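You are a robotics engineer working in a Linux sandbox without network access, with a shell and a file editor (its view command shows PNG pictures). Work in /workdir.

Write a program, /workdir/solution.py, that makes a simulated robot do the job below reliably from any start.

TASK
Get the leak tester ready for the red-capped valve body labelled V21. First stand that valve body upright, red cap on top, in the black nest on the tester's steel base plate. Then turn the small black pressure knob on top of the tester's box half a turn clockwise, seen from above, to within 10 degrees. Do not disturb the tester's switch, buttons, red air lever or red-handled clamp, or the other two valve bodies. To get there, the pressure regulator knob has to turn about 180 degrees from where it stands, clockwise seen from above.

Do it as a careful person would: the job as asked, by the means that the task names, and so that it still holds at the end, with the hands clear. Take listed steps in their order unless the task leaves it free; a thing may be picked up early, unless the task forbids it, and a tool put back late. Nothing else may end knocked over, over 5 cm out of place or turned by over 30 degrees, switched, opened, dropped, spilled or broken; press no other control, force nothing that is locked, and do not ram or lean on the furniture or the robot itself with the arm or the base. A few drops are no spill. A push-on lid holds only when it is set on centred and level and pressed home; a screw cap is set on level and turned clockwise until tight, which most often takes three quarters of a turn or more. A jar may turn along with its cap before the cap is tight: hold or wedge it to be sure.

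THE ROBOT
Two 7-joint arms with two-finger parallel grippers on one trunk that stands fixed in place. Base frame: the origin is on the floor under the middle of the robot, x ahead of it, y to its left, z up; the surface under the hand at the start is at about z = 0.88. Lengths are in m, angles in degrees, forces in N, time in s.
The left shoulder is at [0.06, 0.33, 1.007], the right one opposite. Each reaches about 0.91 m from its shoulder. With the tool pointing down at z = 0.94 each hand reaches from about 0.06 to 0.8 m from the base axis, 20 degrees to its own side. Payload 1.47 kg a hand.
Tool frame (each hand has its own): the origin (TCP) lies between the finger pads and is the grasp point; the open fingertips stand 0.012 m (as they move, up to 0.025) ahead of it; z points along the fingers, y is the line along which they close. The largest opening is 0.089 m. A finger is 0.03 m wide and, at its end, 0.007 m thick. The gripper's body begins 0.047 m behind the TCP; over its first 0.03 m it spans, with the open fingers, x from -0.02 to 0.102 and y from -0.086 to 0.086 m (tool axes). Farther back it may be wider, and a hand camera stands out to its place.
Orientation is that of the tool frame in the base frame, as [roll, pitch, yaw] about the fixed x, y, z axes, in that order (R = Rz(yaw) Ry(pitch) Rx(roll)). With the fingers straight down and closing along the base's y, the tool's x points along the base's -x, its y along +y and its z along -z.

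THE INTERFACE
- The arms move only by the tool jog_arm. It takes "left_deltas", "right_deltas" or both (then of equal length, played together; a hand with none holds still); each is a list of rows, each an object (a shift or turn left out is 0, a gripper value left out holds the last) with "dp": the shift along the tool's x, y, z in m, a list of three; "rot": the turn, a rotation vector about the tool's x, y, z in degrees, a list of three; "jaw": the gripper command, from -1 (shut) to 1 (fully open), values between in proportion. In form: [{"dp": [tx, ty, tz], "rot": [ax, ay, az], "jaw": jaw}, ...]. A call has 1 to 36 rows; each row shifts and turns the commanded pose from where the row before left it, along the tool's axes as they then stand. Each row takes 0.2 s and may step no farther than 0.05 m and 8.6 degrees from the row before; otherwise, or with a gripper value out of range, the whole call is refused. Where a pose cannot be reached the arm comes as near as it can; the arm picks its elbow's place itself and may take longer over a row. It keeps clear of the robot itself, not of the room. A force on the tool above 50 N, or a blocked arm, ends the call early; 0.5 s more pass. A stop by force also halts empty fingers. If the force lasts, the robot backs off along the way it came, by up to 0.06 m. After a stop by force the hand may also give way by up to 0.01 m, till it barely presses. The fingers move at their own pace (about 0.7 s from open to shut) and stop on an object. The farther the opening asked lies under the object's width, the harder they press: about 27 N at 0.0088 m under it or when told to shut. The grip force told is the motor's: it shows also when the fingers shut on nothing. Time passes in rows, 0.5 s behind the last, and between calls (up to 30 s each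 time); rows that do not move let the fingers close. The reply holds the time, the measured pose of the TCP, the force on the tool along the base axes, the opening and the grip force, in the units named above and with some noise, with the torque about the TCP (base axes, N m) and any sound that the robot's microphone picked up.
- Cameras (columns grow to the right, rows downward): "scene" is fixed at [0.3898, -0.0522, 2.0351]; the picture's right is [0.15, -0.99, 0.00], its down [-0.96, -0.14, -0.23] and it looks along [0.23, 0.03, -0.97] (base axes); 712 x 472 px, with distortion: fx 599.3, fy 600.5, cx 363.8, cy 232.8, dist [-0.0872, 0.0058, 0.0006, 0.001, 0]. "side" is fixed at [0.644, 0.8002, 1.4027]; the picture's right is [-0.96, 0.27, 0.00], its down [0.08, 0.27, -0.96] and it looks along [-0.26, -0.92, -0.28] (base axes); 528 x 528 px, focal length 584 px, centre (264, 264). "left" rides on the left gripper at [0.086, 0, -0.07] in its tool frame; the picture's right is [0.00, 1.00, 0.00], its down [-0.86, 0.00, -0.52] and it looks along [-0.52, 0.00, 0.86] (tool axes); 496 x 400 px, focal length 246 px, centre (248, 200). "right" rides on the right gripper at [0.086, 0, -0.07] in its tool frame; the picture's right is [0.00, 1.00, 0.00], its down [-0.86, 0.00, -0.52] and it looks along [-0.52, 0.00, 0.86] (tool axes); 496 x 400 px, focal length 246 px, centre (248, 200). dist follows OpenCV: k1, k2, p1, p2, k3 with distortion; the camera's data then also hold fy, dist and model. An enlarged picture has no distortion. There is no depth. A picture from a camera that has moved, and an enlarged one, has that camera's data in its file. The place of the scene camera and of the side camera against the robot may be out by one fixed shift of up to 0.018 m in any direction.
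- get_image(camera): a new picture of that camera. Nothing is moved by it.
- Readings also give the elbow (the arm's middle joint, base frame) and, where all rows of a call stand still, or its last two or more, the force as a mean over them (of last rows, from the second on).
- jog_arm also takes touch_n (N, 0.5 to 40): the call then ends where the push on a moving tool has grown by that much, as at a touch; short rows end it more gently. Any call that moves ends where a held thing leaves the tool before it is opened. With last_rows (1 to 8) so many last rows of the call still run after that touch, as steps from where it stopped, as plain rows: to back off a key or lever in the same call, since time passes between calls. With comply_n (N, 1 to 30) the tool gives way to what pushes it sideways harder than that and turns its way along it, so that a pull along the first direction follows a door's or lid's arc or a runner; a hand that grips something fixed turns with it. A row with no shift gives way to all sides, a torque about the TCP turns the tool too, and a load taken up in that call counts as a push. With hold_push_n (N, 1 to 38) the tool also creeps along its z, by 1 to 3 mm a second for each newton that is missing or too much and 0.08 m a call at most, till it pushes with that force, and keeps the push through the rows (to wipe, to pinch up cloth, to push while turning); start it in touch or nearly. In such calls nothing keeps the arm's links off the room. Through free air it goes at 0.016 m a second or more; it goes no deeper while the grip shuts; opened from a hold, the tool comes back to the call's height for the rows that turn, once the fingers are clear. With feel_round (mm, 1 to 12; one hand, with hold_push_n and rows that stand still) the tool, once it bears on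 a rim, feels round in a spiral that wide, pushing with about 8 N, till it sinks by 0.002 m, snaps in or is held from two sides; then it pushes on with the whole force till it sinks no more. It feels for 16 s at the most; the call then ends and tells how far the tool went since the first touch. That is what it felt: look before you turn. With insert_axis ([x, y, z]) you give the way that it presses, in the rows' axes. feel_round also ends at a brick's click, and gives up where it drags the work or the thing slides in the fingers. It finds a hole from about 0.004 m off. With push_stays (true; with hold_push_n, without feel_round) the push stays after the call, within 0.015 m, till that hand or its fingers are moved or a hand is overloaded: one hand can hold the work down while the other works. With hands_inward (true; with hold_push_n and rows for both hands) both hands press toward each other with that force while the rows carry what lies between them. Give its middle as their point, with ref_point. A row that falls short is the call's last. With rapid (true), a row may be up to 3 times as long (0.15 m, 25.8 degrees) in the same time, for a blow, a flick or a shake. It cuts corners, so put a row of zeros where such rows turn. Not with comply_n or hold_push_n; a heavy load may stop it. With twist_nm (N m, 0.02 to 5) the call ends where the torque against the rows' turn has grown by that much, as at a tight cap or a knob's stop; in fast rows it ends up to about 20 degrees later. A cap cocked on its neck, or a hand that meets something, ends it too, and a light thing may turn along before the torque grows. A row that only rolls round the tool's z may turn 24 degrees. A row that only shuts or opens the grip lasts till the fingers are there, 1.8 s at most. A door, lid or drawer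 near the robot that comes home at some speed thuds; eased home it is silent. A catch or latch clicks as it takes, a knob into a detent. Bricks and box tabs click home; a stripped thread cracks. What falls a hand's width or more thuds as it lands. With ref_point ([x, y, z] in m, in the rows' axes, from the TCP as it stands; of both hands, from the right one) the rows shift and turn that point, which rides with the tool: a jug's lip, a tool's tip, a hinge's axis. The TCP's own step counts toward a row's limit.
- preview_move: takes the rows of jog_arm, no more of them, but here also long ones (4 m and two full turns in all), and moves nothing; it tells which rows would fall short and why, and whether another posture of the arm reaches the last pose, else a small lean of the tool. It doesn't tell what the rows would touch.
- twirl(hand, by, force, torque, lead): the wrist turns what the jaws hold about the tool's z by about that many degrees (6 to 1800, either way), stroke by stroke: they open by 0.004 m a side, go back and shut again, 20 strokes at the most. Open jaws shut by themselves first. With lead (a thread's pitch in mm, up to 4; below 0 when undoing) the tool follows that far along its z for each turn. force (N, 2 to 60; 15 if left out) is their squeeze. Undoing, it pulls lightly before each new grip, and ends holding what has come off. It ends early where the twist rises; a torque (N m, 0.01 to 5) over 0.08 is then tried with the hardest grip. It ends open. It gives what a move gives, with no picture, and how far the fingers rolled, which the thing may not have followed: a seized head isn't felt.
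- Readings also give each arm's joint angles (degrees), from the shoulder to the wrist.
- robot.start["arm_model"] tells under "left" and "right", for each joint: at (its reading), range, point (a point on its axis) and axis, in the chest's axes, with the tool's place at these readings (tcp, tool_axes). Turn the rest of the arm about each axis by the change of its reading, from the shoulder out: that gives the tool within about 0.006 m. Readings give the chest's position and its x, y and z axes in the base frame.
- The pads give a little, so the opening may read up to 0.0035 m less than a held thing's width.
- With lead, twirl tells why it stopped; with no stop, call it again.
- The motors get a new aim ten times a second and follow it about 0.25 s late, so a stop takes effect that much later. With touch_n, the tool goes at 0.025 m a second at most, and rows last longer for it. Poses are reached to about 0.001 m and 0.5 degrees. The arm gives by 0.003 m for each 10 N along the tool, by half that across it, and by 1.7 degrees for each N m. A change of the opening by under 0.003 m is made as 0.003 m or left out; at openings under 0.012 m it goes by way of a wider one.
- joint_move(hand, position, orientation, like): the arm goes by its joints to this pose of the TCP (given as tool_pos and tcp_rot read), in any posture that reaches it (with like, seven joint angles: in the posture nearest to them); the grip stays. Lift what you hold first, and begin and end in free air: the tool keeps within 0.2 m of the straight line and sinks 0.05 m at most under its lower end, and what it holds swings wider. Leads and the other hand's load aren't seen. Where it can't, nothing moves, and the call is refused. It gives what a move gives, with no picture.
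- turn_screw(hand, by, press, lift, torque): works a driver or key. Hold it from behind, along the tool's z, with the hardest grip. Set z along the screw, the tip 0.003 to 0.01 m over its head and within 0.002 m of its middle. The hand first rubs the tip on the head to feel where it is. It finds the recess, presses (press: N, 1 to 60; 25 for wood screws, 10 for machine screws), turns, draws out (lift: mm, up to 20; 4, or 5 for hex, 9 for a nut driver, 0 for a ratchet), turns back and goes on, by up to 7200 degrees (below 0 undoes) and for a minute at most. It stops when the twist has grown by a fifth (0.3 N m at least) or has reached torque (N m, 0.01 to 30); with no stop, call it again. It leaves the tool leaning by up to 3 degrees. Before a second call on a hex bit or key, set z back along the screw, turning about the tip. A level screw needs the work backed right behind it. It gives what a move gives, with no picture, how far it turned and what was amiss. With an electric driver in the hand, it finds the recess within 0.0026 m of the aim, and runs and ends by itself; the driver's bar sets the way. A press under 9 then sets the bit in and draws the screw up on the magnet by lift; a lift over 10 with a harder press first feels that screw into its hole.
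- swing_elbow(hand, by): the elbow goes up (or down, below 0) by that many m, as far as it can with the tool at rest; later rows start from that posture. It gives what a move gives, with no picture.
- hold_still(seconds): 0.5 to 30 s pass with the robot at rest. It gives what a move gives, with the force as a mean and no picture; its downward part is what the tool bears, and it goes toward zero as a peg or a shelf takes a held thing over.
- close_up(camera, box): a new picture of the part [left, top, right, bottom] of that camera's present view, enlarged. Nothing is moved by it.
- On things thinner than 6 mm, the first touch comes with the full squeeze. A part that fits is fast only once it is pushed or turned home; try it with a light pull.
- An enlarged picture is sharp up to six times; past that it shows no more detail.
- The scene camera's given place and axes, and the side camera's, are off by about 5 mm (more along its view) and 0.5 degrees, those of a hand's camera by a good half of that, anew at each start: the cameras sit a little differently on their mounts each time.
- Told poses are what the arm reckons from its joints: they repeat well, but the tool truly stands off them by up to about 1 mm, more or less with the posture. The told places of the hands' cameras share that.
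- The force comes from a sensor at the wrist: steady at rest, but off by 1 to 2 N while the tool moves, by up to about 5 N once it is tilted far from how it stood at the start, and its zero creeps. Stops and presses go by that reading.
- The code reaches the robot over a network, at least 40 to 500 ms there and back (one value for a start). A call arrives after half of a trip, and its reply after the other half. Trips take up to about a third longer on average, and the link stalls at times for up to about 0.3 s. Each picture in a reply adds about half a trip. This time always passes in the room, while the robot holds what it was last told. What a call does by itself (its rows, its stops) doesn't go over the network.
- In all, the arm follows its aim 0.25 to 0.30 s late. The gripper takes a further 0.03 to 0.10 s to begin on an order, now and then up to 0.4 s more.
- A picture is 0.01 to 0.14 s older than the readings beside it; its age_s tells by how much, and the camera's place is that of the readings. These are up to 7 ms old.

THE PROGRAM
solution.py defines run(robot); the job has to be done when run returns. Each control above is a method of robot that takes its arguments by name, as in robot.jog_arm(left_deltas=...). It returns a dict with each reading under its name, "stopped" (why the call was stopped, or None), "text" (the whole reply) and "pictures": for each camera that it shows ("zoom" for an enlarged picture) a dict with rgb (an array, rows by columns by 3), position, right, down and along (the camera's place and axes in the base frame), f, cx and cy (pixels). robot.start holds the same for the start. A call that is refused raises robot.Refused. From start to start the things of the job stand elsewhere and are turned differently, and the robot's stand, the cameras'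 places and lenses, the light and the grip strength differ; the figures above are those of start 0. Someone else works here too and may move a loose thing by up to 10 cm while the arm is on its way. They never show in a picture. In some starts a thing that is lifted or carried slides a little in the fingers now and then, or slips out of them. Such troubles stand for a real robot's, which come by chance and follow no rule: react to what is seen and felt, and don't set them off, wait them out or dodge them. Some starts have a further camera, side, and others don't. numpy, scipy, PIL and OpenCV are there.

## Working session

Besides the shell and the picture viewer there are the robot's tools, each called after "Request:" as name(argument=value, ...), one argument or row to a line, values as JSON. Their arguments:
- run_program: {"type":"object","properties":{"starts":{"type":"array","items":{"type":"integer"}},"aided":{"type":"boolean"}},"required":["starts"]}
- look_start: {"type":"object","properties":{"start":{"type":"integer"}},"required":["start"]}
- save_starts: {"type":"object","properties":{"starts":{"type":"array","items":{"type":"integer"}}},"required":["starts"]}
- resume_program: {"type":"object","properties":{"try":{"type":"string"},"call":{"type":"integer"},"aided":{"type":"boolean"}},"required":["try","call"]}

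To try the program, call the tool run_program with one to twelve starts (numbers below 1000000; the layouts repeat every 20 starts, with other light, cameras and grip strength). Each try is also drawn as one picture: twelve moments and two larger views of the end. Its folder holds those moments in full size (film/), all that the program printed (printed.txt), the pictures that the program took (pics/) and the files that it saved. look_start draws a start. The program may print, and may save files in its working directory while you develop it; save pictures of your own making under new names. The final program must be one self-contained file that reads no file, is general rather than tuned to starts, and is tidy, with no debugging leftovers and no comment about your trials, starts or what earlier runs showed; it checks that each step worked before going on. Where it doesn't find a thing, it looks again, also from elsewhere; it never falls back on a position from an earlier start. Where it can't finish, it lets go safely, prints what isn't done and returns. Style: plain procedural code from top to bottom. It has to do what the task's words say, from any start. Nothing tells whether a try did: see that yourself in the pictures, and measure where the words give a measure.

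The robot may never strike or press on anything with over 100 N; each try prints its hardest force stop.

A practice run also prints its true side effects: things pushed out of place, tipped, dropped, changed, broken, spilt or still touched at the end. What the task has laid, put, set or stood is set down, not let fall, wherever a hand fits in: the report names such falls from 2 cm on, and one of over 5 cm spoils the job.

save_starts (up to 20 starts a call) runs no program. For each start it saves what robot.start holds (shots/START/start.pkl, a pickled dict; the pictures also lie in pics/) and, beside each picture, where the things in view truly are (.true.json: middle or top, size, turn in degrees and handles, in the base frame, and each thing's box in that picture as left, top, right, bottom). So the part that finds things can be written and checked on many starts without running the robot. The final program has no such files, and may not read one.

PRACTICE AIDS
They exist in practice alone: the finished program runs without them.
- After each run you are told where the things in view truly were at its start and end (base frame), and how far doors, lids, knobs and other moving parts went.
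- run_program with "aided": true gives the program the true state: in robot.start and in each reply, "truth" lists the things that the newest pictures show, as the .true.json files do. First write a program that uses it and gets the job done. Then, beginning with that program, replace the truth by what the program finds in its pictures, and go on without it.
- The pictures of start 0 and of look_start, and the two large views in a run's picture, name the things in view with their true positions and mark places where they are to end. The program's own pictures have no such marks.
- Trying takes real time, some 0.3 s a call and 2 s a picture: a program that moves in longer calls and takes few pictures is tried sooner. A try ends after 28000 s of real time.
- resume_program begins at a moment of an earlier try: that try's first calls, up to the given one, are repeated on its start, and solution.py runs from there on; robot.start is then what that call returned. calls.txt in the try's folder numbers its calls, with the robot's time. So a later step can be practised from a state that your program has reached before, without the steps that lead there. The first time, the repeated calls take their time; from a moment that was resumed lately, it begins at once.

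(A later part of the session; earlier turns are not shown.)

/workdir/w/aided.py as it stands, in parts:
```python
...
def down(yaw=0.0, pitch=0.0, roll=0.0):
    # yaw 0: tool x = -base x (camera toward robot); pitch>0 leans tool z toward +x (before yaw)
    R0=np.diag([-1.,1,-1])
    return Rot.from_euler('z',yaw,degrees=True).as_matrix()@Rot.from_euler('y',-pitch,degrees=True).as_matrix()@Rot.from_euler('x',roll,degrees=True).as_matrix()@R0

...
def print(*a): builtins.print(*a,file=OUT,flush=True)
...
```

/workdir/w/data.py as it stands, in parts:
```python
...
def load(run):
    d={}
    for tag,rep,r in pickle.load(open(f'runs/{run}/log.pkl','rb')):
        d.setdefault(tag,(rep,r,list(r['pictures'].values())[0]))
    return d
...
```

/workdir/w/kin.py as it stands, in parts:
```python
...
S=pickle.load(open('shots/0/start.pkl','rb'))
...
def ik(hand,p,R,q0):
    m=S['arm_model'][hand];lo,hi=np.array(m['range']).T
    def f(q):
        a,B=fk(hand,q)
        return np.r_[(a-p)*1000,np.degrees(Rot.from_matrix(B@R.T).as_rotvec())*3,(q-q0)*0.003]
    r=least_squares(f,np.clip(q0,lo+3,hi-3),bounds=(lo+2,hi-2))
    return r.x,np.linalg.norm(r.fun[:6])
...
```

View /workdir/w/m.png

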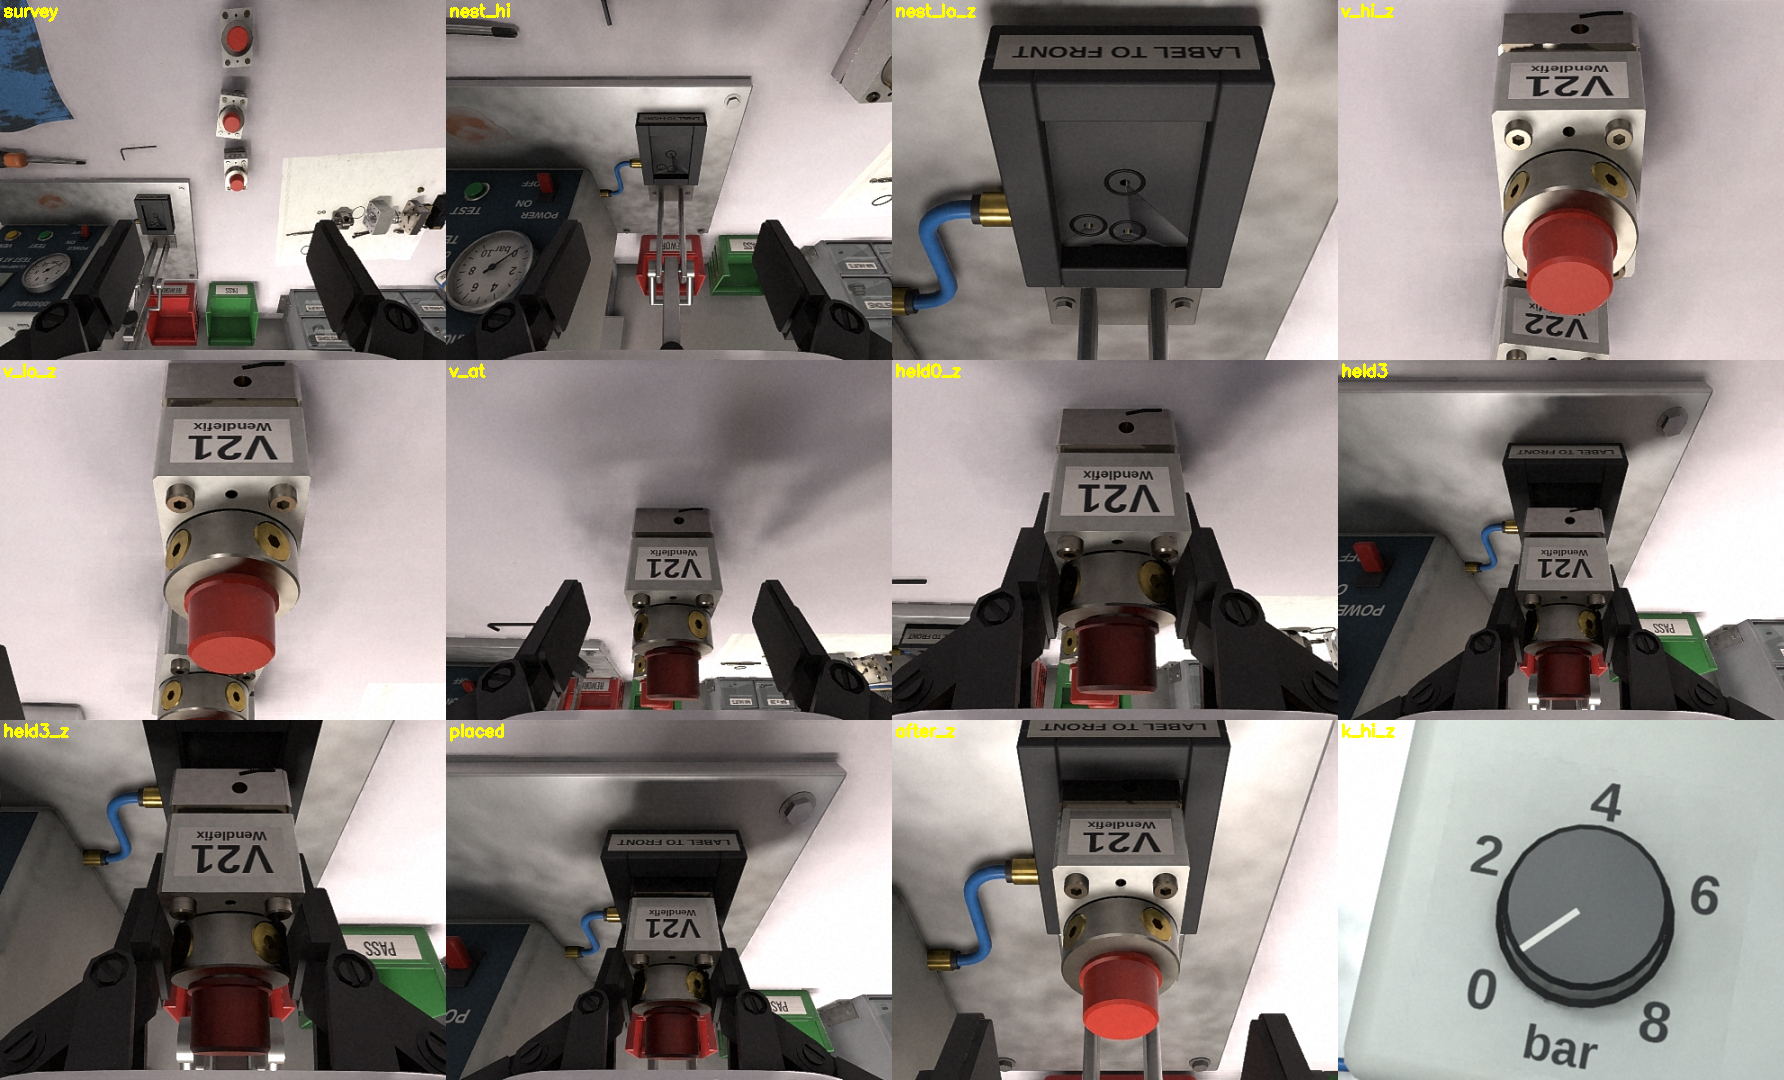

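View /workdir/start0/pics/000_scene.png

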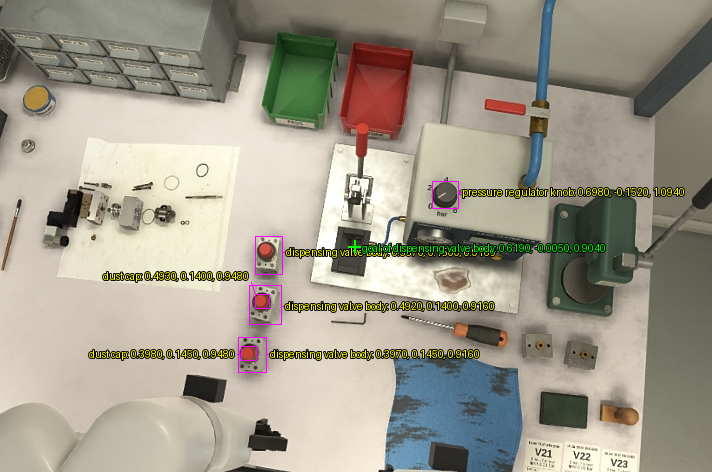

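```bash
cd /workdir; python3 - <<'E'
import sys;sys.path.insert(0,'w')
from kin import *
import json,glob
np.set_printoptions(precision=0,suppress=True,linewidth=150)
print(S['arm_model']['left']['range'])
q0=np.array([20,10,0,90,0,90,-150.])
for p in ([.719,-.005,.95],[.554,.23,.93],[.554,.33,.93],[.40,.145,.93],[.325,.095,.93],[.225,.095,.93],[.325,-.005,.93],[.20,.095,1.05],[.36,.1,1.2],[.26,.1,1.2]):
    for lean in (0,20):
        print(p,lean,[(h,int(ik('left',np.array(p),down(h,lean),q0)[0][6]),round(ik('left',np.array(p),down(h,lean),q0)[1],1)) for h in (-40,-20,0,40,70)])
for s in range(20):
    T=json.load(open(glob.glob(f'shots/{s}/pics/*scene.true.json')[0]))
    T=T if isinstance(T,list) else T.get('things',T)
    print(s,[np.round(np.array(t.get('centre',t.get('top')))*1000).astype(int).tolist() for t in T if 'valve body' in t['name'] or 'nest' in t['name']], list(pickle.load(open(f'shots/{s}/start.pkl','rb'))['pictures']))
E
```

```text
[[-175.0, 175.0], [-116.0, 118.0], [-175.0, 175.0], [-3.0, 181.0], [-175.0, 175.0], [-95.0, 178.0], [-175.0, 175.0]]
[0.719, -0.005, 0.95] 0 [(-40, -172, np.float64(28.6)), (-20, -172, np.float64(22.8)), (0, -153, np.float64(22.8)), (40, -113, np.float64(22.8)), (70, -83, np.float64(22.8))]
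[0.719, -0.005, 0.95] 20 [(-40, -172, np.float64(0.0)), (-20, -168, np.float64(0.0)), (0, -146, np.float64(0.0)), (40, -110, np.float64(4.3)), (70, -81, np.float64(29.4))]
[0.554, 0.23, 0.93] 0 [(-40, -172, np.float64(0.0)), (-20, -172, np.float64(0.0)), (0, -168, np.float64(0.0)), (40, -129, np.float64(0.0)), (70, -99, np.float64(0.0))]
[0.554, 0.23, 0.93] 20 [(-40, -172, np.float64(0.0)), (-20, -172, np.float64(0.0)), (0, -160, np.float64(0.0)), (40, -107, np.float64(0.0)), (70, -78, np.float64(0.0))]
[0.554, 0.33, 0.93] 0 [(-40, -172, np.float64(0.0)), (-20, -172, np.float64(0.0)), (0, -172, np.float64(0.0)), (40, -141, np.float64(0.0)), (70, -111, np.float64(0.0))]
[0.554, 0.33, 0.93] 20 [(-40, -172, np.float64(2.6)), (-20, -172, np.float64(0.0)), (0, -172, np.float64(0.0)), (40, -119, np.float64(0.0)), (70, -88, np.float64(0.0))]
[0.4, 0.145, 0.93] 0 [(-40, -172, np.float64(0.0)), (-20, -171, np.float64(0.0)), (0, -152, np.float64(0.0)), (40, -113, np.float64(0.0)), (70, -83, np.float64(0.0))]
[0.4, 0.145, 0.93] 20 [(-40, -172, np.float64(0.0)), (-20, -165, np.float64(0.0)), (0, -138, np.float64(0.0)), (40, -91, np.float64(0.0)), (70, -62, np.float64(0.0))]
[0.325, 0.095, 0.93] 0 [(-40, -172, np.float64(0.0)), (-20, -161, np.float64(0.0)), (0, -142, np.float64(0.0)), (40, -104, np.float64(0.0)), (70, -76, np.float64(0.0))]
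[0.325, 0.095, 0.93] 20 [(-40, -172, np.float64(0.0)), (-20, -151, np.float64(0.0)), (0, -127, np.float64(0.0)), (40, -83, np.float64(0.0)), (70, -54, np.float64(0.0))]
[0.225, 0.095, 0.93] 0 [(-40, -170, np.float64(0.0)), (-20, -152, np.float64(0.0)), (0, -134, np.float64(0.0)), (40, -99, np.float64(0.0)), (70, -73, np.float64(0.0))]
[0.225, 0.095, 0.93] 20 [(-40, -163, np.float64(0.0)), (-20, -141, np.float64(0.0)), (0, -120, np.float64(0.0)), (40, -82, np.float64(0.0)), (70, -55, np.float64(0.0))]
[0.325, -0.005, 0.93] 0 [(-40, -169, np.float64(0.0)), (-20, -149, np.float64(0.0)), (0, -129, np.float64(0.0)), (40, -90, np.float64(0.0)), (70, -60, np.float64(0.0))]
[0.325, -0.005, 0.93] 20 [(-40, -165, np.float64(0.0)), (-20, -136, np.float64(0.0)), (0, -110, np.float64(0.0)), (40, -68, np.float64(0.0)), (70, -42, np.float64(0.0))]
[0.2, 0.095, 1.05] 0 [(-40, -168, np.float64(0.0)), (-20, -151, np.float64(0.0)), (0, -133, np.float64(0.0)), (40, -99, np.float64(0.0)), (70, -74, np.float64(0.0))]
[0.2, 0.095, 1.05] 20 [(-40, -164, np.float64(0.0)), (-20, -144, np.float64(0.0)), (0, -124, np.float64(0.0)), (40, -88, np.float64(0.0)), (70, -63, np.float64(0.0))]
[0.36, 0.1, 1.2] 0 [(-40, -172, np.float64(0.0)), (-20, -164, np.float64(0.0)), (0, -144, np.float64(0.0)), (40, -105, np.float64(0.0)), (70, -76, np.float64(0.0))]
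[0.36, 0.1, 1.2] 20 [(-40, -172, np.float64(0.0)), (-20, -162, np.float64(0.0)), (0, -140, np.float64(0.0)), (40, -98, np.float64(0.0)), (70, -67, np.float64(0.0))]
[0.26, 0.1, 1.2] 0 [(-40, -172, np.float64(0.0)), (-20, -156, np.float64(0.0)), (0, -138, np.float64(0.0)), (40, -101, np.float64(0.0)), (70, -74, np.float64(0.0))]
[0.26, 0.1, 1.2] 20 [(-40, -172, np.float64(0.0)), (-20, -154, np.float64(0.0)), (0, -135, np.float64(0.0)), (40, -96, np.float64(0.0)), (70, -67, np.float64(0.0))]
0 [[397, 145, 916], [619, -5, 904], [492, 140, 916], [587, 150, 916]] ['scene', 'right', 'left', 'side']
1 [[379, 145, 916], [619, -5, 904], [474, 140, 916], [569, 150, 916]] ['scene', 'right', 'left', 'side']
2 [[554, 230, 916], [669, 45, 904], [649, 225, 916], [744, 235, 916]] ['scene', 'right', 'left', 'side']
3 [[534, 195, 916], [619, 45, 904], [629, 190, 916], [724, 200, 916]] ['scene', 'right', 'left', 'side']
4 [[554, 44, 916], [669, -55, 904], [649, 39, 916], [744, 49, 916]] ['scene', 'right', 'left', 'side']
5 [[341, 95, 916], [619, -55, 904], [436, 90, 916], [531, 100, 916]] ['scene', 'right', 'left', 'side']
6 [[578, 145, 916], [619, -5, 904], [673, 140, 916], [768, 150, 916]] ['scene', 'right', 'left', 'side']
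7 [[462, 145, 916], [669, -5, 904], [557, 140, 916], [652, 150, 916]] ['scene', 'right', 'left', 'side']
8 [[441, 145, 916], [619, -5, 904], [536, 140, 916], [631, 150, 916]] ['scene', 'right', 'left', 'side']
9 [[576, 145, 916], [619, -5, 904], [671, 140, 916], [766, 150, 916]] ['scene', 'right', 'left', 'side']
10 [[461, 195, 916], [669, 45, 904], [556, 190, 916], [651, 200, 916]] ['scene', 'right', 'left', 'side']
11 [[381, 145, 916], [619, -5, 904], [476, 140, 916], [571, 150, 916]] ['scene', 'right', 'left', 'side']
12 [[504, 53, 916], [619, -55, 904], [599, 48, 916], [694, 58, 916]] ['scene', 'right', 'left', 'side']
13 [[325, 95, 916], [619, -55, 904], [420, 90, 916], [515, 100, 916]] ['scene', 'right', 'left', 'side']
14 [[604, 114, 916], [719, -5, 904], [699, 109, 916], [794, 119, 916]] ['scene', 'right', 'left', 'side']
15 [[360, 145, 916], [619, -5, 904], [455, 140, 916], [550, 150, 916]] ['scene', 'right', 'left', 'side']
16 [[601, 145, 916], [619, -5, 904], [696, 140, 916], [791, 150, 916]] ['scene', 'right', 'left', 'side']
17 [[521, 195, 916], [669, 45, 904], [616, 190, 916], [711, 200, 916]] ['scene', 'right', 'left', 'side']
18 [[481, 195, 916], [669, 45, 904], [576, 190, 916], [671, 200, 916]] ['scene', 'right', 'left', 'side']
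19 [[549, 195, 916], [619, 45, 904], [644, 190, 916], [739, 200, 916]] ['scene', 'right', 'left', 'side']
```

```bash
cd /workdir; cat runs/005_start2/out.txt | cut -c1-200; cat runs/005_start2/calls.txt | cut -c1-160 | sed -n 20,45p; ls runs/005_start2 runs/005_start2/film
```

```text
go left [0.42 0.08 1.17] err [-0.5  0.4  0. ] 0.2 None [] [36.9, -4.3, -2.1, 88.1, -0.1, 96.4, -145.0]
go left [0.609 0.045 1.034] err [ 0.2 -0.3  0.1] 0.2 None [] [33.5, 14.4, -3.4, 93.7, -10.9, 55.1, -144.7]
go left [0.649 0.045 0.974] err [ 0.5 -0.4  0.3] 0.4 None [] [31.4, 23.1, -3.6, 91.5, -11.1, 48.0, -145.5]
go left [0.649 0.065 1.004] err [-0.3 -0.5  0.6] 0.3 None [] [6.7, 19.7, 20.4, 93.5, -8.6, 48.1, -175.5]
go left [0.609 0.045 1.054] err [0.2 0.7 0. ] 0.5 None [] [16.2, 14.4, 16.8, 91.1, -17.5, 58.8, -141.0]
go left [0.514 0.23  1.05 ] err [0.9 0.7 0.1] 0.1 None [] [6.9, -17.0, 7.1, 127.0, -5.1, 51.0, -159.5]
go left [0.534 0.23  0.985] err [-0.8 -0.2  0.3] 0.1 None [] [6.5, -10.5, 7.1, 131.6, -7.2, 40.0, -157.6]
go left [0.554 0.23  0.925] err [-0.4  0.4 -0.5] 0.1 None [] [5.8, -1.7, 6.9, 133.1, -10.8, 30.0, -154.9]
go left [0.554 0.23  0.975] err [-0.1 -0.1 -0.2] 0.2 None [] [6.3, -5.9, 6.7, 128.7, -8.0, 38.4, -157.5]
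BODY [  1.   0. -10.] -86.0 0 0.0378
go left [0.554 0.045 0.975] err [ 1.1 45.3  2.6] 1.3 stopped in row 8 (left hand): the held thing left the tool; the commanded pose is now the measured one [] [13.8, 3.5, 15.3, 117.1, -16.4, 43.2, -13
BODY [  7.  10. -58.] -87.0 17 0.0226
go left [0.669 0.045 0.975] err [ 0.4 -0.2 -0.2] 0.4 None [] [16.0, 27.5, 14.7, 85.5, -20.1, 51.3, -141.7]
BODY [-75.  19. -52.] -90.0 63 0.0226
0.0226 [0.3, 0.3, 0.5]
go left [0.669 0.045 0.935] err [0.  0.2 9.4] 0.2 stopped in row 13 (left hand): the force on the tool changed by as much as was asked; the commanded pose now lies on the row's line, as far along as t
BODY [-75.  19. -21.] -90.0 63 0.0226
go left [0.649 0.045 1.014] err [-0.3  0.2  0.3] 0.3 None [] [15.7, 22.4, 16.0, 86.5, -19.2, 55.4, -141.6]
go left [0.4  0.25 1.15] err [-0.3 -0.8  0.9] 0.3 None [] [7.5, -31.1, 5.2, 117.9, 0.3, 83.2, -167.9]
go right [ 0.5  -0.25  1.23] err [-0.5  0.4  0.5] 0.2 None [] [20.9, -16.6, -9.4, 96.6, -0.3, 80.1, -7.0]
go right [ 0.695 -0.119  1.181] err [ 0.2  0.  -1.8] 0.3 None [] [23.1, 11.6, -5.5, 84.0, 1.9, 46.7, -1.3]
go right [ 0.748 -0.102  1.145] err [-0.6  0.1  2.8] 0.2 None [] [12.9, 26.0, 1.9, 67.7, 19.1, 52.8, -33.3]
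go right [ 0.748 -0.102  1.11 ] err [ 1.4  0.  -1.6] 0.2 None [] [12.6, 25.6, 2.6, 74.6, 20.3, 46.6, -35.7]
0.0398 [-1.4, 0.8, 2.1] [0.08, -0.06, -0.03]
go right [ 0.748 -0.102  1.11 ] err [ 0.9 -0.1  1.1] 0.6 None [] [36.5, 26.2, -19.8, 75.4, -9.4, 44.7, 29.9]
0.0398 [1.8, 1.0, 3.4] [0.07, -0.08, 0.03]
[44.9]
go right [ 0.748 -0.102  1.145] err [-0.8 -0.7 -2.7] 0.3 None [] [35.7, 27.0, -19.3, 68.6, -8.5, 51.3, 28.7]
go right [ 0.701 -0.142  1.189] err [ 0.3  1.  -0.3] 0.3 None [] [14.5, 14.9, -3.9, 76.4, 22.4, 56.7, -36.7]
20 18.9 s jog_arm
21 19.1 s get_image
22 20.8 s jog_arm
23 21.0 s get_image
24 21.4 s close_up
25 22.8 s jog_arm
26 23.1 s get_image
27 25.9 s jog_arm
28 26.1 s get_image
29 28.4 s jog_arm
30 28.7 s get_image
31 29.1 s close_up
32 32.5 s jog_arm
33 32.8 s get_image
34 34.3 s jog_arm
35 34.5 s get_image
36 34.8 s close_up
37 36.2 s jog_arm
38 36.5 s get_image
39 36.8 s close_up
40 39.6 s jog_arm
41 43.1 s joint_move
42 44.4 s jog_arm
43 44.6 s get_image
44 46.9 s jog_arm
45 47.2 s get_image
runs/005_start2:
calls.txt
film
film.png
log.pkl
out.txt
pics
printed.txt
solution.py

runs/005_start2/film:
00_0s.png
01_6s.png
02_12s.png
03_12s.png
04_17s.png
05_23s.png
06_34s.png
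07_40s.png
08_47s.png
09_53s.png
10_59s.png
11_63s.png
```

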